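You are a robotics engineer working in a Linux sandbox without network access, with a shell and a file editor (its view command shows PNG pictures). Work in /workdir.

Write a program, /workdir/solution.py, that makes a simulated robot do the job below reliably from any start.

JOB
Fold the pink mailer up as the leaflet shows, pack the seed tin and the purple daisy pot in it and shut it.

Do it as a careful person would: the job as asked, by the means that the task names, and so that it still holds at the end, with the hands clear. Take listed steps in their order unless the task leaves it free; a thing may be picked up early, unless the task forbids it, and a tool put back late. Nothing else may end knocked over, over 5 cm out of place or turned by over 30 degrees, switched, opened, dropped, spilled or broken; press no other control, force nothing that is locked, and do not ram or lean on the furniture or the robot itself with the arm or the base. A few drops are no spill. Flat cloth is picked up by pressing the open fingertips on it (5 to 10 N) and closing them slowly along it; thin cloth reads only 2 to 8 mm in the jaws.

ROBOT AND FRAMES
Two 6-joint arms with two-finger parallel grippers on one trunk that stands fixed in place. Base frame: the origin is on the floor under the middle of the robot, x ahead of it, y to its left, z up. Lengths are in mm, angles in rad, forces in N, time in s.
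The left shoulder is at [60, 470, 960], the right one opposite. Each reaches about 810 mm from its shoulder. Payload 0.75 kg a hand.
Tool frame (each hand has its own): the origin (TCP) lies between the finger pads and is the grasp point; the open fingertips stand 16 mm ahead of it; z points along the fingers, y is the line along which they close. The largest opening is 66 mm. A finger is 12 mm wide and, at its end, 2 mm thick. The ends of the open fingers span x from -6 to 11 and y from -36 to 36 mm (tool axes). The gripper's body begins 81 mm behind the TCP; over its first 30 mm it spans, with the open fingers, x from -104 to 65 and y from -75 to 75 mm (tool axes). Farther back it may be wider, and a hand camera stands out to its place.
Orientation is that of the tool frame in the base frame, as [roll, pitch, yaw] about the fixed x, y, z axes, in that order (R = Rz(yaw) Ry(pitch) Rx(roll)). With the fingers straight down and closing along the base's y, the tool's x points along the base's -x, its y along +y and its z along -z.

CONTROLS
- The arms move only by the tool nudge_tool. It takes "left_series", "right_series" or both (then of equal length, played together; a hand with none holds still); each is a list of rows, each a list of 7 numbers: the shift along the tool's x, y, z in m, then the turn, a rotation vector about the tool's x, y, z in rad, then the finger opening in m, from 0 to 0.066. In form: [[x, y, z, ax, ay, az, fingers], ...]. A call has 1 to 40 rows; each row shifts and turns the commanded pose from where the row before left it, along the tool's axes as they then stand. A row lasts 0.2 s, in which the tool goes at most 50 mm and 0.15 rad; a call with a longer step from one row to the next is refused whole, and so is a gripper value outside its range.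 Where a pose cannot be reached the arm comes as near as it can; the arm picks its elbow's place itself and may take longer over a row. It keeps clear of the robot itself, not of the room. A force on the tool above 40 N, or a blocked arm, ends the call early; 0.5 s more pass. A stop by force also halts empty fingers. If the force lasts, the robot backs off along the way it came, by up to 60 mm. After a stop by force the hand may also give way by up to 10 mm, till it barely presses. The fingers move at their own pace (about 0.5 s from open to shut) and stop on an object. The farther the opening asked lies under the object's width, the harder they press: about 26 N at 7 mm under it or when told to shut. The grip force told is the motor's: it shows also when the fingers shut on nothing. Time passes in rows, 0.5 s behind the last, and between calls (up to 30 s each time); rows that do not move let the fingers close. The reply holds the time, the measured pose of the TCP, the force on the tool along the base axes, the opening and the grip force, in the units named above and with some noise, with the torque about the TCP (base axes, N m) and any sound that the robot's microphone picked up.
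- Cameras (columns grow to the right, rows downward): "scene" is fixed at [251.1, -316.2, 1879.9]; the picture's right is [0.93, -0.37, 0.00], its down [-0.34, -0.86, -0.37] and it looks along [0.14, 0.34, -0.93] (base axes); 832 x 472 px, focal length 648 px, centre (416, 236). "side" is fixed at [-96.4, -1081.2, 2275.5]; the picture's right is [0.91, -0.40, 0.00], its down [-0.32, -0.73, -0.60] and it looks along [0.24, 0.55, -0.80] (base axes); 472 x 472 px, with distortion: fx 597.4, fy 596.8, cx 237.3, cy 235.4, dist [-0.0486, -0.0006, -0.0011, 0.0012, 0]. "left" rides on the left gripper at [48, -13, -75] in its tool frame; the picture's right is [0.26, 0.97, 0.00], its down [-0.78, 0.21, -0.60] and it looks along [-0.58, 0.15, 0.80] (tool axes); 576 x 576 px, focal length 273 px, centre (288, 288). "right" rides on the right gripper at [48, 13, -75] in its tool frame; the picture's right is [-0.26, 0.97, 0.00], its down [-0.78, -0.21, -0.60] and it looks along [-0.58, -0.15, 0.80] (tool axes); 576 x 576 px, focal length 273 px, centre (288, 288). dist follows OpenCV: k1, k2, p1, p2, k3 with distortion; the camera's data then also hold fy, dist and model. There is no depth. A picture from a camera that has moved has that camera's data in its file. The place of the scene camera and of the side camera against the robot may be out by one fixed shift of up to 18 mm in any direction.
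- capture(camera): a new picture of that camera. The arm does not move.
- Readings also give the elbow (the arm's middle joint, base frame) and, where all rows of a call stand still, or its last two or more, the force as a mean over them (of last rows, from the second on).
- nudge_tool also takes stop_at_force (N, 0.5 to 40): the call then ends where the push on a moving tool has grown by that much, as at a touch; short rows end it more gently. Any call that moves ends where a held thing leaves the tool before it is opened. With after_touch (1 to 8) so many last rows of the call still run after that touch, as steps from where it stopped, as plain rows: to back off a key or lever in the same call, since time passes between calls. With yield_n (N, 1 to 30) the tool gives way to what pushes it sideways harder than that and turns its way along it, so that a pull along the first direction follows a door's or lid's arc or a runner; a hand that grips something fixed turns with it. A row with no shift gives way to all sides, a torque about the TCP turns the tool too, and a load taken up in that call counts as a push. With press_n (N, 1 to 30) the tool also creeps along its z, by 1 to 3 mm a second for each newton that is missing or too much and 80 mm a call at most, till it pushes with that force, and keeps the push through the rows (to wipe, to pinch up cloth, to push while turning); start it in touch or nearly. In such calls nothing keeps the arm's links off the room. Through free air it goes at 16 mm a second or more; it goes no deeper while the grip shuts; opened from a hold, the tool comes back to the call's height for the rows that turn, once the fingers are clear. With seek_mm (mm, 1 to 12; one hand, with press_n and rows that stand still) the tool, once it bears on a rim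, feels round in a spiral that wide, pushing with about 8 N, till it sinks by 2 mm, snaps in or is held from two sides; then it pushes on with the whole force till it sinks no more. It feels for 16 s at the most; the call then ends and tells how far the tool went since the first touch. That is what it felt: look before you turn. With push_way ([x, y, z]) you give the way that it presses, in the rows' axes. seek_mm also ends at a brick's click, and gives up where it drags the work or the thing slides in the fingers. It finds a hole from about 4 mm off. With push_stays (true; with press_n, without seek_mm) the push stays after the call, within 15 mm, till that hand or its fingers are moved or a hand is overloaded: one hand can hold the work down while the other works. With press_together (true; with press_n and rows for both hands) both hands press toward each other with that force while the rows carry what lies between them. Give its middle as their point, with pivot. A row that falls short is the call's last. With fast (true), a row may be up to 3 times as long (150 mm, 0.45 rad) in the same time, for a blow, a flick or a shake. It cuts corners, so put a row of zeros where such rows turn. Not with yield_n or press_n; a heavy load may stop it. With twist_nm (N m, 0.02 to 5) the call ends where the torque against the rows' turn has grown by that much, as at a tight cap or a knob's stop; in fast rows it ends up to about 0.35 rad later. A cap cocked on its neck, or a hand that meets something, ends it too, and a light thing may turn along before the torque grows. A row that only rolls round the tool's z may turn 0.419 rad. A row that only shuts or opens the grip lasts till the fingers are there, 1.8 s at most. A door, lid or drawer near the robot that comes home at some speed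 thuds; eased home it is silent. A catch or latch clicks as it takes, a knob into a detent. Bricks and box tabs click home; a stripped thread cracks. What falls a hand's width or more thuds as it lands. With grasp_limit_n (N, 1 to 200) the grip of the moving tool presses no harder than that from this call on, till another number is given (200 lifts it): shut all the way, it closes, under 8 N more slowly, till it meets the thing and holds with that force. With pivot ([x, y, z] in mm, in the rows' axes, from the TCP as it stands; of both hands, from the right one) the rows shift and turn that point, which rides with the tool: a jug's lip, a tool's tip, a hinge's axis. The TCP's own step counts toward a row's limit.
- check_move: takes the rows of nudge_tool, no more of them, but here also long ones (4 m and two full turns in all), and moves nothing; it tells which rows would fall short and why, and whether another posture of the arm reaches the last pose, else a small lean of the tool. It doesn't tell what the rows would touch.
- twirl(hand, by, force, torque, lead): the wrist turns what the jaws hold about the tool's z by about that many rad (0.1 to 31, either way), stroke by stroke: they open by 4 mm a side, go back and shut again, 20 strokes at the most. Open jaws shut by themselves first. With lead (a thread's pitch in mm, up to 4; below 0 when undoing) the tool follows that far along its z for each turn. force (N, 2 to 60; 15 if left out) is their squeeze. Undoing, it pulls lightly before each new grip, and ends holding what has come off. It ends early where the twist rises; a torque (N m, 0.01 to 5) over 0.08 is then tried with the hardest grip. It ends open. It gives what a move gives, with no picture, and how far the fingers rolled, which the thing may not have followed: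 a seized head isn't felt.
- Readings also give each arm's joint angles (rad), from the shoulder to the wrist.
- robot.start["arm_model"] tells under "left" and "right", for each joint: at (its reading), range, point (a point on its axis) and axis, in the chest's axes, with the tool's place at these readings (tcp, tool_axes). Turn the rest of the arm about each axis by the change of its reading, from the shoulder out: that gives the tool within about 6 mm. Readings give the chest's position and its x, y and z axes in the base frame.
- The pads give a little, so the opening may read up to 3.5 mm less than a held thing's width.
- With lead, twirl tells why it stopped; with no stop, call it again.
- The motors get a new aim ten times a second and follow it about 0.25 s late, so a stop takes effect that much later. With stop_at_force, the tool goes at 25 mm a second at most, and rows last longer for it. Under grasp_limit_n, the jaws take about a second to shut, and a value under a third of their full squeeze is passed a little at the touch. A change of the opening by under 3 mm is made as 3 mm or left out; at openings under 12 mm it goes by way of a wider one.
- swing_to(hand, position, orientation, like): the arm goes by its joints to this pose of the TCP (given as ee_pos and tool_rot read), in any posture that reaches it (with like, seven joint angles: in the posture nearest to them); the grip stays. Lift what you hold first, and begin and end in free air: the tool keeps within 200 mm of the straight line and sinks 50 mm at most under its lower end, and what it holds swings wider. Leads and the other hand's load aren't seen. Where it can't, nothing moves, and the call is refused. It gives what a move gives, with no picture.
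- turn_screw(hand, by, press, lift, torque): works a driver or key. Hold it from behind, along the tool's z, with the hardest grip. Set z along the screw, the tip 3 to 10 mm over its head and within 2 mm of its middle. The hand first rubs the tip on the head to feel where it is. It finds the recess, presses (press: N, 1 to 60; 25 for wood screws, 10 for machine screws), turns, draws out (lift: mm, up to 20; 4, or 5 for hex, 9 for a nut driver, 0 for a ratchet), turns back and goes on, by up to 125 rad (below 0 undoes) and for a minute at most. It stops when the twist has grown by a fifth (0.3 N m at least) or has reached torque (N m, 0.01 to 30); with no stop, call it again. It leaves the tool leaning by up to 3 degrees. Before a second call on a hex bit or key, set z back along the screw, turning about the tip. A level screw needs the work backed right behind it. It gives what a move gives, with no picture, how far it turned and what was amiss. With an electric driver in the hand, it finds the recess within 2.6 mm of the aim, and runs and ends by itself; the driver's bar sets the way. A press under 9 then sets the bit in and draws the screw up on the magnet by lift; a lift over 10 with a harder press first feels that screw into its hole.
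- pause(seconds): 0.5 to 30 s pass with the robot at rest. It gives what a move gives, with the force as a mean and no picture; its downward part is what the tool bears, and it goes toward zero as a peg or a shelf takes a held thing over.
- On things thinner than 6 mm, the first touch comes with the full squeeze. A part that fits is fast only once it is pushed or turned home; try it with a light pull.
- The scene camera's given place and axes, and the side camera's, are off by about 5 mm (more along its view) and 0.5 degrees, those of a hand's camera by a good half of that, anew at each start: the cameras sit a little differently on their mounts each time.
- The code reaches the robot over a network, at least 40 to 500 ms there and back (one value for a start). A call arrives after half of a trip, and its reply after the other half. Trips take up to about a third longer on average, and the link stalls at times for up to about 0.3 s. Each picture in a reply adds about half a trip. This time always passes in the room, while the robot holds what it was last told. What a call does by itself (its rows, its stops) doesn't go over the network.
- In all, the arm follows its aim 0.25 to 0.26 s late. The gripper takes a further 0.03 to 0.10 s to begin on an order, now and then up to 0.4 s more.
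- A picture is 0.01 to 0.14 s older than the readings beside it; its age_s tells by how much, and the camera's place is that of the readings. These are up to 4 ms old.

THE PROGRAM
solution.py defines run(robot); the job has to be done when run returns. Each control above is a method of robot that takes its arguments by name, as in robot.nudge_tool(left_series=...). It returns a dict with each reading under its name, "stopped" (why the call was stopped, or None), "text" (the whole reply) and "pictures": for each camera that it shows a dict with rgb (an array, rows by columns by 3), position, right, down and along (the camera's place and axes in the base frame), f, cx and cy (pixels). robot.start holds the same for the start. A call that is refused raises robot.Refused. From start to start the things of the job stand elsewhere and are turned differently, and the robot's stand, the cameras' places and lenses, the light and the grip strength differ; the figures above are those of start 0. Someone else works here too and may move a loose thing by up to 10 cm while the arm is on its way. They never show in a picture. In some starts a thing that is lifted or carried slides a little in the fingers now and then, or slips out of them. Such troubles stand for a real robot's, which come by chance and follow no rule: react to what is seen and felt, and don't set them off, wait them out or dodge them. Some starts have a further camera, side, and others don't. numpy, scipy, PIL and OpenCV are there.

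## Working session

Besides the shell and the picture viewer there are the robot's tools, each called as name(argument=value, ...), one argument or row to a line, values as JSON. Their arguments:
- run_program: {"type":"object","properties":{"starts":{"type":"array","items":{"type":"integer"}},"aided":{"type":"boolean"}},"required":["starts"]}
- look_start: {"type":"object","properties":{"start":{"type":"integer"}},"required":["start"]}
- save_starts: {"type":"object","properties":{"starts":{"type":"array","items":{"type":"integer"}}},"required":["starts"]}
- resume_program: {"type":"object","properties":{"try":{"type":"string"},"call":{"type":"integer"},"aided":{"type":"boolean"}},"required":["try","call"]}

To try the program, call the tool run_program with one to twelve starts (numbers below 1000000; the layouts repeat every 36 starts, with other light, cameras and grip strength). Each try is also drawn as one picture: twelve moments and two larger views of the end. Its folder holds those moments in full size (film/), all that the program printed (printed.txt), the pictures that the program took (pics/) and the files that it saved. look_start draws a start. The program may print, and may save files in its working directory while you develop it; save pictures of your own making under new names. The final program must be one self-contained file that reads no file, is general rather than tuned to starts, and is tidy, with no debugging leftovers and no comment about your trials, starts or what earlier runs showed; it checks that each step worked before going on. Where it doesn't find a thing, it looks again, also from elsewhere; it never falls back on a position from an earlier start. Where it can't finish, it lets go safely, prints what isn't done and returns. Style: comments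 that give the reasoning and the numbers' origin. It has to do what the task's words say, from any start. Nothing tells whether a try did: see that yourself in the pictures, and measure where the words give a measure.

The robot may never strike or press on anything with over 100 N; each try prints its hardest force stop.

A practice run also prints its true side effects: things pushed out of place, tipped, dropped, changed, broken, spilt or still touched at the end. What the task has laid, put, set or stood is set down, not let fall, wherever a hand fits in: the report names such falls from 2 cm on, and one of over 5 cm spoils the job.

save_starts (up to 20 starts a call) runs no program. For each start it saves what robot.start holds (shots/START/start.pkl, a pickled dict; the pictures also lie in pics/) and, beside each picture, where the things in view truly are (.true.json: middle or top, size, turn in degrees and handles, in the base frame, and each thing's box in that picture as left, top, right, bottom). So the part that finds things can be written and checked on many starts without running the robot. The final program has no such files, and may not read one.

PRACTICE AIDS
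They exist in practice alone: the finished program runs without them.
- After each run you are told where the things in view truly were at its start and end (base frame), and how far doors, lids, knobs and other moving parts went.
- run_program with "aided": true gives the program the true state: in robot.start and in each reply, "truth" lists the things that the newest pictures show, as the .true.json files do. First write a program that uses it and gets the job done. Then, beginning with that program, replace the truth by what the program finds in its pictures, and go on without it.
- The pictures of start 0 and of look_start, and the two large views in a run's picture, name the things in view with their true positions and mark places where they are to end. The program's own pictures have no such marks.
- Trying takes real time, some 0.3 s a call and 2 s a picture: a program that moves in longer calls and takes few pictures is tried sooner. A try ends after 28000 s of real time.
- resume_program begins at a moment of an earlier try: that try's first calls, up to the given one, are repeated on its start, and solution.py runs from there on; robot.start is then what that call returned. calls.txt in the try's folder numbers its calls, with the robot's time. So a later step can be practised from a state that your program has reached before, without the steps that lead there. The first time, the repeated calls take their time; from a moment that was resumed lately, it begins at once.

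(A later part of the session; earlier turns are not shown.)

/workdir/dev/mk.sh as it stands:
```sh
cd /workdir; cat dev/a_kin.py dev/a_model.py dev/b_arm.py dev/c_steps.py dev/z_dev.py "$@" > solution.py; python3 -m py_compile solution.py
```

```bash
cd /workdir; sed -n 420,802p src/5_job.py
```

```text
        self.look('back', 'left wing')

    def bend_front(self):
        """No finger gets under the flat front wall. So it is held down while the rest of the
        mailer is swung up about its crease, by the lid wing."""
        self.press(RIGHT, 'front wall', vec(-85, -30, 5), pointing(66, 41), 16, HEEL, 22, (-18, -50, 60))
        now, crease = self.angles['back'], vec(-54, 0, CARD / 2)

        def at(a):
            goal, swing = wing_grip(LEFT, np.interp(a, [0, 30], [now, 46]), 0, 15, 25, (182, 110)), turn((0, -np.radians(a), 0))
            return Goal(crease + swing @ (goal.point - crease), swing @ goal.axes, PAD)

        way = [at(a) for a in (*range(7, 64, 7), 54, 44, 34, 24, 16, 8, 0)]
        self.grip(LEFT, 'lid wing', wing_grip(LEFT, now, self.angles['lid'], self.angles['left wing'], 25, (182, 110), 44), way)
        self.move({LEFT: way[:-4]})
        self.release(RIGHT)
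        self.move({LEFT: way[-4:]})
        self.back_off(LEFT, 55, 34)
        self.angles['front'] = 27
        self.look('front', 'back', 'left wing', moved=15)

    def overfold_back(self):
        """A crease springs back to about six tenths of how far it was bent, so the wall has to go
        to some 145 degrees to stay upright. The left hand takes it as far as the platform
        lets it; then a finger of the right hand presses it on down."""
        self.hold_side(RIGHT)

        def at(back, down=0):
            return wing_grip(LEFT, back, np.interp(back, [44, 90, 160], [0, -7, -10]),
                             np.interp(back, [44, 90, 130], [25, 10, -3]), 32, (185, 110), down=down)

        def finger(back, down=0, off=4):
            return Goal(on_panel('back', {'back': back}, 110, -55, -off), pointing(119, 45, -60), TIP, 0, -down * UP)

        now = self.angles['back']
        first = wing_grip(LEFT, now, self.angles['lid'], self.angles['left wing'], 32, (185, 110), 44)
        way = [at(a, np.interp(a, [44, 70, 128], [0, 4, 6])) for a in np.linspace(now, 130, 18)[1:]]
        self.grip(LEFT, 'lid wing', first, [*way, at(150)])
        self.move({LEFT: way})
        self.angles.update({'back': 128, 'lid': -4, 'left wing': -3})
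        self.release(RIGHT)
        self.travel(RIGHT, finger(128, off=35), [finger(128), finger(165)])
        self.move({RIGHT: finger(128, 3)}, step=6)
        self.move({LEFT: [at(136, 5), at(143, 3), at(150, 2)], RIGHT: [finger(138, 6), finger(146, 8), finger(154, 10)]}, step=6)
        self.back_off(LEFT, 55, 30)
        self.move({RIGHT: finger(162, 16)}, step=6, rest=2)
        self.move({RIGHT: [finger(a, (a - 100) / 10) for a in range(160, 99, -10)] + [finger(88), Goal(finger(88).point + (22, -25, 15))]})
        self.angles.update({'back': 83, 'lid': 0, 'left wing': 8})
        self.look('back', 'lid', 'left wing', moved=20)

    def overfold_front(self):
        """A finger under the raised edge stands the wall up and presses it on over the floor.
        It works near the holding hand, so that the push does not turn the mailer."""
        self.hold_side(RIGHT)
        now = self.angles['front']
        depth = min(15, 64.2 * sin(now) - 2)

        def at(a, force=0, off=1.4):
            width, axes = np.interp(a, [90, 120, 150], [66, 40, 28]), pointing(0, np.interp(a, [90, 150], [80, 66]), -90)
            if a < 80:
                point = on_panel('front', {'front': a}, -118.2, -62, -off) + depth * axes[:, 2]
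            else:
                point = on_panel('front', {'front': a}, -118.2 + depth, -62, -off)
            return Goal(point, axes, pad_tip(1, width), width, force * (vec(cos(a), 0, -sin(a)) if a < 90 else -UP))

        first = at(now, 2)
        self.travel(LEFT, Goal(first.point + (-12, 0, 50), first.axes, first.tip, OPEN), [first, at(150)])
        self.move({LEFT: Goal(first.point + (-12, 0, 0))}, free=True)
        self.settle(LEFT)
        self.move({LEFT: [first] + [at(a, 4) for a in np.arange(now + 4, 61, 7)]}, step=5)
        self.move({LEFT: [at(a, force) for a, force in ((70, 3), (79, 2)) if a > now] + [at(a, (a - 90) / 9) for a in range(90, 141, 10)]})
        self.move({LEFT: at(156, 12)}, step=5, rest=2)
        self.move({LEFT: [at(a, (a - 90) / 9) for a in range(140, 89, -10)] + [at(79, 0, 8), Goal((-80, -62, 95))]})
        self.angles['front'] = 74
        self.look('front')

    # ------------------------------------------------------------ ears and side walls

    def squeeze(self, hand, flap, along, reach):
        """Folds a flap that is already well bent flat onto its panel, so that it stays at a right
        angle. One finger swings it round while the other waits behind the panel; then the jaws
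        shut on both layers. Returns whether they did: two layers read 4 to 7 mm."""
        Q, t = panel_poses({**self.angles, flap: 0})[flap]
        crease, inside, axis = Q @ vec(along, PANELS[flap][1][1], 0) + t, Q[:, 2], Q @ vec(*PANELS[flap][2], 0)
        out = np.cross(inside, axis)
        fingers = -cos(26) * out - sin(26) * np.sign(axis[2]) * axis
        pad = 1 if axes_of(fingers, inside)[2, 0] < 0 else -1
        axes = axes_of(fingers, pad * inside)

        def at(a, force=0, off=2.4):
            onward = cos(a) * inside - sin(a) * out
            point = crease + reach * (cos(a) * out + sin(a) * inside) - off * onward
            width = (point - crease) @ inside + np.interp(a, [110, 135], [10, 2.5]) if a >= 90 else reach + 11
            return Goal(point, axes, pad_tip(pad, width), width, force * onward)

        now = min(self.angles[flap], 85)
        first = at(now, off=14)
        way = [at(a, force) for a, force in (*zip(np.linspace(now, 90, 4), (0, 1, 1.5, 1.5)), (105, 1.5), (120, 1), (132, 0), (144, 0), (154, 0))]
        self.travel(hand, Goal(first.point - 35 * fingers, axes, first.tip, first.width), way)
        self.move({hand: first}, free=True)
        self.settle(hand)
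        self.move({hand: way})
        self.move({hand: Goal(width=0, tip=TIP)}, rest=3)
        caught = 3.2 < self.arms.arm[hand].opening < 12
        self.move({hand: [at(a) for a in (150, 135, 120, 100, 90)] + [at(90, off=25)]})
        self.back_off(hand, 35)
        self.angles[flap] = 96
        if caught:
            self.done.add(flap)

    def fold_ear(self, hand, wall):
        """The shut fingertips sweep the ear inward, close to the floor where the wall gives least."""
        self.hold_floor(OTHER[hand])
        ear, end = f'{hand} {wall} ear', 1 if wall == 'back' else -1

        def at(a, off=4):
            point = on_panel(ear, {**self.angles, ear: a}, 66 * end, 122 * SIDE[hand], -off)
            return Goal(np.maximum(point, (-np.inf, -np.inf, 12)), sided_axes(hand, -90 - end * np.interp(a, [0, 110], [16, -5]), 40), TIP, 0)

        now = self.angles[ear]
        if now < 45:
            first, way = at(now, 22), [at(a) for a in (10, 25, 45, 70, 95, 120) if a > now]
            self.travel(hand, Goal(first.point + sided(hand, 0, 25, 15), first.axes, TIP, 0), way)
            self.move({hand: first}, free=True)
            self.settle(hand)
            self.move({hand: way}, step=6)
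            self.move({hand: [at(100), at(80), at(60), at(45), at(45, 14)]})
            self.back_off(hand, 40)
            self.angles[ear] = 58
        self.squeeze(hand, ear, 84 * end, 24)
        self.look(ear, wall)

    def swing_lid(self, *stations):
        """Takes the lid by its left wing through these angles of back wall, lid and wing."""
        self.hold_front(RIGHT)
        way = [wing_grip(LEFT, *angles, 20, (165, 100)) for angles in stations]
        self.grip(LEFT, 'lid wing', wing_grip(LEFT, self.angles['back'], self.angles['lid'], self.angles['left wing'], 20, (165, 100), 45), way)
        self.move({LEFT: way})
        self.back_off(LEFT, 55, 45)
        self.angles.update(zip(('back', 'lid', 'left wing'), stations[-1]))
        self.look('back', 'lid', 'left wing', high=True)

    def stand_back(self):
        """Folding the ears has pushed the back wall outward. If it leans by ten degrees, its
        ears' corners rise so far that the side wall cannot close over them."""
        self.swing_lid((88, 0, -14), (94, 2, -14), (96, 8, -3), (91, 2, -3), (87, 0, -3))

    def lean_lid(self):
        """Bends the lid back a little, out of the way of the hand that packs."""
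        self.swing_lid((90, -8, -3), (90, -22, -3), (90, -34, -3), (89, -20, -3), (89, -8, -3))
        self.done.add('lean')

    def fold_side(self, hand):
        """Stands the outer wall up and rolls the inner wall over the ears, down into its slots."""
        holder, s = OTHER[hand], SIDE[hand]
        if not self.side_stands(holder):
            self.stand_back()
        self.hold_front(holder)
        chain = [f'{hand} {part}' for part in ('outer', 'top', 'inner')]

        def under(a):
            """The shut fingers under the flap's end, which they raise to this angle."""
            axes, pad = wall_jaws(hand, 38)
            slant, depth = max(a, 60), np.interp(a, [60, 88], [34, 50])
            return Goal(sided(hand, SIDE_U, 83.4 + 135.5 * cos(a) - depth * cos(slant) + 3 * sin(slant),
                              1.4 + 135.5 * sin(a) - depth * sin(slant) - 3 * cos(slant)),
                        axes @ yawed(-s * np.radians(np.interp(a, [24, 88], [102, 80]))), pad_tip(pad, 0), 0)

        def on_inner(outer, top, inner, along, dip, off=2.0, clear=0, roll=0):
            """One finger on the inner wall; the other, once the jaws open, stands `clear` of the upright outer wall."""
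            axes, pad = wall_jaws(hand, dip)
            point = on_panel(chain[2], dict(zip(chain, (outer, top, inner))), SIDE_U, (155.1 + along) * s, -off)
            width = 0 if roll else (85.3 + clear - s * point[1]) / sin(dip)
            return Goal(point, axes @ yawed(-s * np.radians(roll)), pad_tip(pad, width), width)

        def on_outer(a, off=2.0):
            """A wall that has sprung open again: one finger behind its ridge, the other over the inner wall."""
            (axes, pad), width = wall_jaws(hand, np.interp(a, [60, 89], [68, 72])), np.interp(a, [70, 89], [OPEN, 52])
            point = on_panel(chain[0], {chain[0]: a}, SIDE_U, 148.2 * s, -off) + 14 * axes[:, 2]
            return Goal(point, axes, pad_tip(-pad, width), width)

        over = [on_inner(*x) for x in ((91, 15, 8, 13, 44, 4.5, 0, 70), (91, 35, 8, 13, 56, 4.5, 0, 45), (91, 55, 8, 13, 68, 3.5, 0, 20),
                                       (91, 70, 8, 14, 74, 3, 10), (91, 82, 10, 16, 76, 2.4, 12), (91, 80, 30, 22, 82, 2.4, 11))]
        down = [on_inner(*x) for x in ((91, 80, 50, 33, 88, 2, 6), (90, 82, 58, 46, 90, 2, 1), (90, 84, 64, 58, 90))]
        # The finger rises as it pushes the inner wall home, which eases the tabs over the floor.
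        home = [on_inner(90, *x, 90, 1.4) for x in ((82, 78, 57), (76, 91, 54), (68, 105, 51), (64, 117, 48))]
        outer, top, inner = (self.angles[name] for name in chain)
        if top + inner > 60:
            first, way = on_outer(outer, 7), [on_outer(a) for a in np.linspace(outer, 89, 5)]
            self.travel(hand, Goal(first.point - 50 * first.axes[:, 2], first.axes, first.tip, first.width), way + down + home)
            self.move({hand: [first, *way]}, step=8)
        else:
            way = [under(a) for a in (24, 30, 36, 44, 52, 60, 68, 76, 82, 88)]
            self.travel(hand, Goal(sided(hand, SIDE_U, 240, 35), way[0].axes, way[0].tip, 0), way + over + down + home)
            self.move({hand: Goal(sided(hand, SIDE_U, 232, 14))}, free=True)
            self.settle(hand)
            # The holding hand tips the mailer about its far edge, which lifts the flap off the table.
            grip, axes = self.arms.aimed_tip(holder), self.arms.aim(holder)[1]
            edge, tipped = sided(holder, 0, 83.4, 0), turn((s * np.radians(10), 0, 0))
            self.move({holder: Goal(edge + tipped @ (grip - edge), tipped @ axes, push=(0, 0, 0))}, step=6)
            self.move({hand: [Goal(sided(hand, SIDE_U, 203, 14)), way[0]]}, step=8)
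            self.move({holder: [Goal(grip, axes), Goal(push=-14 * UP)], hand: way[1:3]}, step=6)
            self.angles.update(zip(chain, (27, 10, 9)))
            self.eyes.look([holder], chain, 6)
            self.move({hand: way[3:]})
            self.move({hand: over}, step=6)
        self.move({hand: down}, step=6)
        self.arms.clicks = 0
        self.move({hand: home}, step=3)
        for grip in (10, 13, 13):
            if self.arms.clicks < 2:
                # Squeezed home, then lightly pinched, the inner wall is drawn down into its slots by the sliding fingers.
                if grip > 10:
                    self.move({hand: Goal(width=14)}, rest=2)
                    self.move({hand: Goal((*self.arms.tip(hand)[:2], 25))}, step=8)
                self.move({hand: Goal(width=0, tip=TIP)}, rest=3, grasp_limit_n=200)
                self.move({hand: [Goal(push=-2 * grip * UP), Goal(self.arms.aimed_tip(hand) - 6 * UP)]}, step=2, rest=2, grasp_limit_n=grip)
                self.move({hand: Goal(self.arms.tip(hand) - 2 * UP, push=(0, 0, 0))})
        self.move({hand: Goal(width=24, tip=TIP)}, rest=3, grasp_limit_n=200)
        self.back_off(hand, 85)
        if self.arms.clicks >= 2:
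            self.done.add(chain[2])
        self.angles.update(zip(chain, (90, 81, 98)))
        self.angles.update({f'{hand} front ear': 90, f'{hand} back ear': 90})
        self.look(*chain, 'back')

    def latch_side(self, hand):
        """A wall that stands but has not clicked rests on its tabs; a push on its ridge sends them home."""
        self.arms.clicks = 0
        for along in (0, 25, -25):
            if not self.arms.clicks:
                self.bear_down(hand, 'ridge', *on_ridge(hand, along, 26))
                self.release(hand)
        self.done.add(hand + ' inner')
        self.look()

    def side_stands(self, hand):
        return self.angles[hand + ' outer'] > 82 and self.angles[hand + ' top'] + self.angles[hand + ' inner'] > 165

    # ------------------------------------------------------------ packing and shutting

    def pack(self, name):
        """The thing is carried round the lid's wing and in over the side wall."""
        _, _, low, dip, heading, place = THINGS[name]
        self.let_go()
        self.things[name] = self.eyes.find_thing(name, self.things[name], [])
        end, axes = vec(*place, CARD + low), pointing(heading, dip, 180)
        way = self.pick(name, dip, 180, lambda point, _: [
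            Goal(point + 46 * UP), Goal((point[0], min(point[1], -235), 46 + low)), Goal((-30, -225, 46 + low), axes),
            Goal((-30, -190, 80 + low)), Goal((-30, end[1], 80 + low)), Goal(end + (-8, 0, 76)), Goal(end)])
        self.move({RIGHT: way[:2]}, free=True)
        self.eyes.look([LEFT], (), 15)
        self.move({RIGHT: way[2:-1]}, free=True)
        self.set_down(name, end, vec(-12, 0, 95))
        del self.things[name]
        self.look()

    def bend_tuck(self):
        self.hold_ridge(RIGHT)

        def at(tuck, lid=-6, width=None):
            Q, t = panel_poses({'back': 90, 'lid': lid, 'tuck': tuck})['tuck']
            return Goal(Q @ vec(262, 57, 0) + t, Q @ pointing(-112, 0, -90), PAD, width)

        now = self.angles['tuck']
        way = [at(a) for a in (*np.arange(now, 130, 15), 138, 120, 105, 90, 75)]
        self.grip(LEFT, 'tuck flap', at(now, self.angles['lid'] + self.angles['back'] - 90, 50), way, 45)
        self.move({LEFT: way})
        self.back_off(LEFT, 55, 36)
        self.angles.update({'tuck': 68, 'lid': -7})
        self.look('tuck', 'lid', high=True)

    def bend_wing(self, hand):
        """The lid gives way to a push, so the wing is first rolled round in loose jaws."""
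        self.hold_ridge(OTHER[hand])
        wing = hand + ' wing'

        def at(a, width=None, back=0):
            Q, t = panel_poses({**self.angles, wing: a})[wing]
            fingers = Q @ sided(hand, -sin(14), -cos(14), 0)
            axes = min((axes_of(fingers, k * Q[:, 2]) for k in (1, -1)), key=lambda R: R[2, 0])
            return Goal(Q @ sided(hand, 172, 92, 0) + t - back * fingers, axes, TIP, width)

        now = self.angles[wing]
        way = [at(a) for a in (*np.linspace(now, 106, 9), 93, 80, 66, 53)]
        self.travel(hand, at(now, 40, 60), way)
        self.move({hand: at(now, 40)}, free=True)
        self.move({hand: Goal(width=6)}, rest=2)
        self.move({hand: way})
        self.back_off(hand, 55, 30)
        self.angles[wing] = 45
        self.look(wing, 'lid', high=True)

    def fold_wing(self, hand):
        """This pushes sideways high up, and would tip the box over a finger on its ridge."""
        self.hold_front(OTHER[hand])
        self.squeeze(hand, hand + ' wing', 155, 33)
        self.look(hand + ' wing', 'lid', high=True)

    def shut_lid(self, hand=RIGHT):
        """The open jaws straddle the corner of lid and tuck. They hold the tuck bent in so far
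        that it passes inside the front wall, which takes 108 degrees, and carry the lid down."""
        self.hold_ridge(OTHER[hand])
        s = SIDE[hand]

        def straddle(lid, tuck, along, dip, gap=0, force=0):
            ahead, across = vec(cos(dip), 0, -sin(dip)), vec(sin(dip), 0, cos(dip))
            axes, pad = axes_of(cos(28) * ahead - vec(0, s * sin(28), 0), across), -1
            if axes[1, 0] * s < 0:
                axes, pad = axes @ yawed(np.pi), 1
            angles = {'back': 90, 'lid': lid, 'tuck': tuck}
            point = on_panel('tuck', angles, 223.7 + along, 24 * s, -3)
            top = np.array([on_panel('lid', angles, u, 0, -2.5) for u in range(225, 170, -2)]) - point
            width = min(OPEN, (top[top @ ahead <= max(0, top[0] @ ahead)] @ across).max() + gap)
            return Goal(point, axes, pad_tip(pad, width), width, -force * vec(cos(lid), 0, sin(lid)))

        now, tuck = self.angles['lid'] + self.angles['back'] - 90, self.angles['tuck']
        way = [straddle(*x) for x in ((now, tuck, 30, 80, 14), (now + 2, 100, 30, 80, 14), (now + 4, 126, 30, 80, 10))]
        way += [straddle(lid, np.interp(lid, [57, 72], [132, 118]), np.interp(lid, [10, 57, 72], [28, 22, 16]), np.interp(lid, [10, 72], [80, 64]), 0, 1.5)
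                for lid in (10, 22, 34, 46, 57, 65, 72) if lid > now + 4]
        last = way[-1]
        press = [Goal(on_panel('lid', {'back': 90, 'lid': lid}, 203, 24 * s, -3), last.axes, pad_tip(-np.sign(last.tip[1]), 52), 52, -force * UP)
                 for lid, force in ((72, 1), (80, 2), (86, 3), (90, 4), (90, 10))]
        self.travel(hand, Goal(way[0].point + 30 * UP, way[0].axes, way[0].tip, way[0].width), way + press)
        self.settle(hand)
        self.move({hand: way}, step=8)
        self.move({hand: press[0]}, step=5)
        self.release(OTHER[hand])
        self.move({hand: press[1:]}, step=5, rest=2)
        self.move({hand: [Goal(push=(0, 0, 0)), Goal(press[-1].point + 60 * UP)]})
        self.angles.update({'lid': 90, 'tuck': 89})
        self.look('lid', 'tuck', free=True)

    # ------------------------------------------------------------ all of it

    def plan(self):
        """Each part of the job in the leaflet's order: its name, the test that it is done, and the step that does it."""
        angles, done = self.angles, self.done
        yield 'find the mailer', lambda: 'survey' in done, self.survey
        for name in THINGS:
            yield f'find the {name}', lambda: name in self.things, lambda: self.things.update({name: self.eyes.find_thing(name, None, list(SIDE))})
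        for name in sorted(THINGS, key=lambda name: -self.things[name][0]):
            yield f'move the {name} aside', lambda: self.parked(name), self.park, name
        self.place, self.leeway = FLAT_PLACE, 1.5
        yield 'prise up a lid wing', lambda: angles['left wing'] > 24, self.prise_wing
        yield 'raise the back wall', lambda: angles['back'] > 26, self.raise_back
        self.place, self.leeway = WORK_PLACE, 1
        yield 'bend the front wall', lambda: angles['front'] > 16, self.bend_front
        yield 'fold the back wall', lambda: angles['back'] > 74, self.overfold_back
        yield 'fold the front wall', lambda: angles['front'] > 64, self.overfold_front
        self.leeway = 1.25
        for hand in SIDE:
            for wall in ('back', 'front'):
                ear = f'{hand} {wall} ear'
                yield f'fold the {ear}', lambda: ear in done and angles[ear] > 80, self.fold_ear, hand, wall
        self.leeway = 1.6
        for hand in SIDE:
            yield f'fold the {hand} side wall', lambda: self.side_stands(hand), self.fold_side, hand
            yield f'latch the {hand} side wall', lambda: hand + ' inner' in done, self.latch_side, hand
            yield 'lean the lid back', lambda: 'lean' in done, self.lean_lid
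        for name in THINGS:
            yield f'pack the {name}', lambda: name not in self.things, self.pack, name
        yield 'bend the tuck flap', lambda: angles['tuck'] > 55, self.bend_tuck
        for hand in SIDE:
            yield f'bend the {hand} lid wing', lambda: angles[hand + ' wing'] > 35, self.bend_wing, hand
        for hand in SIDE:
            yield f'fold the {hand} lid wing', lambda: angles[hand + ' wing'] > 84, self.fold_wing, hand
        yield 'shut the lid', lambda: angles['lid'] + angles['back'] > 176, self.shut_lid


def run(robot):
    job = Job(robot)
    try:
        for part in job.plan():
            job.until(*part)
    except Unfinished as what:
        print(f'Not done: could not {what}, nor do what comes after it.')
        try:
            job.recover()
        except Trouble as trouble:
            print(f'The hands may not be clear: {trouble}')
    else:
        print('The mailer is folded, packed and shut.')
```

```bash
cd /workdir; cat src/dev.py; cat vis/lib.py vis/show.py src/mk.sh
```

```text
# ================= development wrapper =================
import pickle, builtins, os, sys, time, traceback, copy
np.set_printoptions(precision=1, suppress=True, linewidth=220)
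AIDED_LOOK = True; AIDED_THINGS = True; SAVE = True; RESUME = None; STOP_AFTER = None; CHUNK = 0; BOTH = False
_out = open('out.txt', 'w'); _sum = open('sum.txt', 'w')
def log(*a): builtins.print(*a, file=_out, flush=True)
def print(*a): t = ' '.join(map(str, a)); t = t if 'CRASH' in t else t.split('\n')[0][:150]; log('#', t); builtins.print(t, file=_sum, flush=True)
TN = {'front wall': 'front', 'back wall': 'back', 'lid': 'lid', 'tuck flap': 'tuck'}
for _s in SIDE:
    TN.update({_s + ' outer wall': _s + ' outer', _s + ' wall top': _s + ' top', _s + ' inner wall': _s + ' inner',
               _s + ' front ear': _s + ' front ear', _s + ' back ear': _s + ' back ear', _s + ' lid wing': _s + ' wing'})
def short(k): return ''.join(w[0] for w in k.split()).upper() if ' ' in k else k
class Spy:
    def __init__(s, robot):
        s.robot = robot; s.start = robot.start; s.Refused = robot.Refused; s.n = 0; s.ang = dict.fromkeys(CREASES, 0.0); s.things = {}; s.trace = []; s.pose = None; s.stale = []; s.job = None; s.what = ''; s.note(robot.start)
    def note(s, r):
        T = r.get('truth')
        if not T: return
        P = {'front wall': (-54, 0), 'back wall': (54, 0), 'left outer wall': (0, 83.4), 'right outer wall': (0, -83.4)}; a = []; b = []; yaw = s.pose[2] if s.pose is not None else 0
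        for t in T:
            k = t['name'].replace('pink mailer ', ''); s.things[k] = t
            if k in TN: s.ang[TN[k]] = t['now']
            if k == 'pink mailer': a.append((0, 0)); b.append(t['centre'][:2]); yaw = t['yaw'] + 90
            if k in P: a.append(P[k]); b.append(t['pivot'][:2])
        if a:
            a = np.array(a, float); b = np.array(b); da = a - a.mean(0); db = b - b.mean(0)
            ang = np.arctan2((da[:, 0] * db[:, 1] - da[:, 1] * db[:, 0]).sum(), (da * db).sum()) if len(a) > 2 else np.radians(yaw)
            s.pose = vec(*(b.mean(0) - yawed(ang)[:2, :2] @ a.mean(0)), np.degrees(ang))
        seen = {TN[t['name'][12:]]: t for t in T if t['name'][12:] in TN}; s.stale = [k for k in s.ang if k not in seen]
        for wall, kids in (('back', ('lid', 'left back ear', 'right back ear')), ('front', ('left front ear', 'right front ear')), ('left outer', ('left top',)), ('right outer', ('right top',))):
            for k in kids:
                if wall in s.stale and k in seen and s.pose is not None:
                    Rb = yawed(np.radians(s.pose[2])); X = Rb.T @ (vec(*seen[k]['pivot']) - vec(*s.pose[:2], 741.4))
                    out = np.cross(vec(0, 0, 1), vec(*PANELS[wall][2], 0)); a = np.degrees(np.arctan2(X[2], (X - vec(*PANELS[wall][1], 0)) @ out))
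                    if 'ear' in k:
                        ax = Rb.T @ vec(*seen[k]['axis']); ax = ax * np.sign(ax[2] if abs(ax[2]) > .1 else (ax @ out) * (X - vec(*PANELS[wall][1], 0)) @ out); a = np.degrees(np.arctan2(ax[2], ax @ out))
                    s.ang[wall] = a; s.stale.remove(wall)
    def state(s): return None if s.pose is None else vec(*s.pose, *s.ang.values())
    def __getattr__(s, name):
        def f(**k):
            r = getattr(s.robot, name)(**k); s.n += 1; s.note(r)
            for l in r.get('text', '').split('\n'):
                if any(w in l for w in ('short', 'sound', 'heard', 'left the tool', 'stopped')): print('   >>', s.n, l[:160])
            return r
        return f
    def show(s, tag, hands):
        A = s.job.arms; o = f'{s.n} {tag}'
        for h in [h for h in SIDE if h in hands or (BOTH and s.job.holding[h])]:
            a = A.arm[h]; o += f" |{h[0]} {np.round(A.tip(h)).astype(int)} e{np.round(A.miss(h)).astype(int)} F{np.round(A.axes.T @ a.force).astype(int)}" + (f' w{a.opening:.1f}' if .5 < a.opening < 65 else '')
        box = None
        if s.pose is not None:
            box = (vec(*s.pose[:2], 741.4), s.pose[2], s.things.get('pink mailer', {}).get('tilt', 0)); d = A.axes.T @ (box[0] - A.origin); y = box[1] - s.job.eyes.state()[2]
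            if max(abs(d[:2]).max(), abs(y) * 1.5, box[2]) > 1.5: o += f' box({d[0]:.0f},{d[1]:.0f},{y:.0f},t{box[2]})'
        ang = s.ang if s.pose is not None else s.job.angles
        if not hasattr(s.job, 'shown'): s.job.shown = dict.fromkeys(CREASES, 0)
        ch = {k: round(v) for k, v in ang.items() if abs(v - s.job.shown[k]) >= 1.5}; s.job.shown.update(ch)
        log(re.sub(r'\[ +', '[', re.sub(' +', ' ', o)), *[f'{short(k)}={v}' for k, v in ch.items()])
        s.trace.append(dict(n=s.n, tag=tag, ang=dict(ang), box=box, frame=(A.axes, A.origin), hands={h: (*A.pose(h), A.arm[h].opening) for h in SIDE}, q={h: A.arm[h].aim for h in SIDE}))
S = None
_play = Arms.play
def play(self, tracks, free=False, rest=0, **k):
    f = sys._getframe(1); names = []
    while f and f.f_code.co_name != 'until': names.append(f.f_code.co_name); f = f.f_back
    tag = '.'.join([n for n in names if n not in ('move', '<lambda>', 'play')][:2][::-1])
    n = len(next(iter(tracks.values())))
    try:
        if CHUNK and not free and n > CHUNK:
            for i in range(0, n, CHUNK):
                r = _play(self, {h: t[i:i + CHUNK] for h, t in tracks.items()}, free, rest * (i + CHUNK >= n), **k)
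                if i + CHUNK < n: S.show(tag + '~', tracks)
            return r
        return _play(self, tracks, free, rest, **k)
    finally:
        for h in tracks:
            if abs(tracks[h][-1][0] - self.arm[h].offset - self.arm[h].q).max() > .15: print('   BRANCH', S.n, tag, tracks[h][-1][0] - self.arm[h].offset, self.arm[h].q)
        if not (tag.endswith('settle') or tag.startswith('stand_by')): S.show(tag, tracks)
Arms.play = play
_shoot = Eyes.shoot
def shoot(self, camera):
    p = _shoot(self, camera); S.shots[camera] = p; return p
Eyes.shoot = shoot
def dump(kind, eyes, views, **more):
    if SAVE:
        pics = {c: dict(f=S.shots[c]['f'], cx=S.shots[c]['cx'], cy=S.shots[c]['cy'], png=cv2.imencode('.png', np.asarray(S.shots[c]['rgb']))[1], axes=v[0], place=v[1], slack=v[2]) for c, v in views.items()}
        pickle.dump(dict(kind=kind, what=S.what, n=S.n, pics=pics, truth=S.state(), stale=S.stale, things={k: S.things[k] for k in THINGS if k in S.things},
                         hands={h: (*a.pose(), a.opening, a.q + a.offset) for h, a in eyes.arms.arm.items()}, **more), open(f'look{S.n:04d}.pkl', 'wb'))
_sight = Eyes.sight
def sight(self, hand):
    ok = _sight(self, hand); S.views = {}
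    if ok: v = self.sightings[-1][4]; dump('sight', self, {hand: (v.axes, v.place, v.slack)}, after=self.state(), sighting=self.sightings[-1][:4])
    log(S.n, 'SIGHT', hand, ok, self.state()[:3], np.degrees(self.arms.arm[hand].offset)); return ok
Eyes.sight = sight
_view = Eyes.view
def view(self, camera):
    v = _view(self, camera); S.views[camera] = (v.axes, v.place, v.slack); return v
Eyes.view = view
_look = getattr(Eyes, 'look', None)
def look(self, hands, unsure, moved):
    before = self.state(); S.views = {}; t0 = time.process_time()
    try:
        if AIDED_LOOK:
            for c in ['scene', *SIDE]: self.view(c)
            t = S.state()
            if t is not None: self.believe(t)
        else: _look(self, hands, unsure, moved)
    finally:
        dump('look', self, S.views, before=before, after=self.state(), free=hands, unsure=unsure, moved=moved)
        t, e = S.state(), self.state()
        o = f'{S.n} LOOK {e[:3]} ' + ' '.join(f'{short(k)}={self.angles[k]:.0f}' for k in (unsure if len(unsure) < 8 else CREASES))
        if t is not None and not AIDED_LOOK:
            o += f' | err {(e - t)[:3]} ' + ' '.join(f'{short(k)}{d:+.0f}' + '?' * (k in S.stale) for k, d in zip(CREASES, (e - t)[3:]) if abs(d) > 2.5) + f' {time.process_time() - t0:.1f}s'
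        log(o)
Eyes.look = look
_thing = getattr(Eyes, 'find_thing', None)
def find_thing(self, name, near, hands, *a):
    S.views = {}; p = None
    try:
        if AIDED_THINGS:
            for c in ['scene', *hands]: self.view(c)
            p = vec(*S.things[name]['centre'][:2]) if S.pose is not None or near is None else near
        else: p = _thing(self, name, near, hands, *a)
    finally:
        dump('thing', self, S.views, name=name, near=near, after=self.state()); log(S.n, 'THING', name, p, S.things.get(name, {}).get('centre'))
    return p
Eyes.find_thing = find_thing
def run(robot):
    global S
    S = Spy(robot); S.shots = {}; S.views = {}; job = S.job = Job(S); skip = None
    if RESUME:
        d = pickle.load(open('/workdir/runs/' + RESUME + '.pkl', 'rb')); S.n = d['n']; skip = d['what']
        for h in SIDE: job.arms.arm[h].__dict__.update(d['arm'][h])
        job.arms.reframe(*d['frame']); job.angles.update(d['eyes'].pop('angles')); job.eyes.__dict__.update(d['eyes']); job.holding.update(d['holding']); job.things.update(d['things']); job.done.update(d['done'])
        S.ang.update({k: d['ang'][k] for k in S.stale}); S.things = {**d['sthings'], **S.things}
    try:
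        for i, part in enumerate(job.plan()):
            if skip:
                if part[0] == skip: skip = None
                continue
            S.what = part[0]; log('--', part[0]); t0 = time.process_time(); job.until(*part)
            t = S.state() if S.state() is not None else job.eyes.state()
            print(f'c{S.n}', part[0], *([np.round(t[:3]).astype(int)] + [f'{short(k)}={a:.0f}' for k, a in zip(CREASES, t[3:]) if abs(a - getattr(job, 'told', {}).get(k, 0)) > 3])); job.told = dict(zip(CREASES, t[3:]))
            if part[0] == 'find the mailer' and hasattr(job.eyes, 'views'):
                print('   cal', *[np.degrees(a.offset) for a in job.arms.arm.values()], len(job.eyes.sightings), 'err', (job.eyes.state() - t)[:3])
                if SAVE: pickle.dump(dict(bare=job.eyes.bare), open('map.pkl', 'wb'))
            pickle.dump(dict(n=S.n, what=part[0], arm={h: a.__dict__ for h, a in job.arms.arm.items()}, frame=(job.arms.origin, job.arms.axes), holding=job.holding, things=job.things, done=job.done, ang=S.ang, sthings=S.things,
                             eyes={k: v for k, v in job.eyes.__dict__.items() if k not in ('robot', 'arms', 'views', 'overview', 'sightings')}), open(f'c{S.n}.pkl', 'wb'))
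            if part[0] == STOP_AFTER: break
        else: print('ALL DONE')
    except Unfinished as what:
        print('NOT DONE', what)
    except Exception:
        print('CRASH', traceback.format_exc()[-900:])
    pickle.dump(S.trace, open('trace.pkl', 'wb'))
import pickle,glob,sys,time,os
exec(''.join(open('/workdir/src/'+f).read() for f in ('1_kin.py','2_model.py','3_arm.py','4_see.py')))
np.set_printoptions(precision=1,suppress=True,linewidth=200)
def short(k): return ''.join(w[0] for w in k.split()).upper() if ' ' in k else k
def load(f): return pickle.load(open(f,'rb'))
def pic(p): return dict(p,rgb=cv2.imdecode(p['png'],1))
def mkview(d,c):
    p=d['pics'][c]; return View(pic(p),p['axes'],p['place'],p['slack'])
def overlay(d,c,view,state,size=420,lines=True):
    im=cv2.cvtColor(pic(d['pics'][c])['rgb'],cv2.COLOR_RGB2BGR); sh=Shape(state)
    P=view.project(np.vstack([COARSE[n]@Q.T+t for n,Q,t in zip(NAMES,sh.turns,sh.shifts)])); lo,hi=P.min(0).clip(0),np.minimum(P.max(0),im.shape[1::-1]); m=(lo+hi)/2; k=size/((hi-lo).max()+30)
    im=cv2.warpAffine(im,np.array([[k,0,size/2-k*m[0]],[0,k,size/2-k*m[1]]]),(size,size),flags=cv2.INTER_CUBIC)
    if lines:
        for p in view.edges(sh)[2]: cv2.circle(im,tuple(np.round((k*(p-m)+size/2)*4).astype(int)),3,(0,255,0),-1,cv2.LINE_AA,2)
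    cv2.putText(im,f"{d['n']} {c}",(3,14),0,.5,(0,255,255),1); return im
def grid(ims,n):
    ims=ims+[0*ims[0]]*(-len(ims)%n); return np.vstack([np.hstack(ims[i:i+n]) for i in range(0,len(ims),n)])
exec(open('/workdir/vis/lib.py').read())
ims=[]
for a in sys.argv[1:]:
    r,n=a.split(':'); d=load(f'/workdir/runs/{r}/look{int(n):04d}.pkl')
    for c in ['scene',*d['free']][:3]: ims.append(overlay(d,c,mkview(d,c),d['truth'],380,False))
cv2.imwrite('/workdir/tmp/a.png',grid(ims,4))
# sh src/mk.sh 'python settings'  -> dev solution ; sh src/mk.sh final -> clean solution
cd /workdir; cat src/1_kin.py src/2_model.py src/3_arm.py src/4_see.py src/5_job.py > solution.py
if [ "$1" != final ]; then cat src/dev.py >> solution.py; [ -f src/exp.py ] && cat src/exp.py >> solution.py; printf '%s\n' "$1" >> solution.py; fi
python3 -m py_compile solution.py
```

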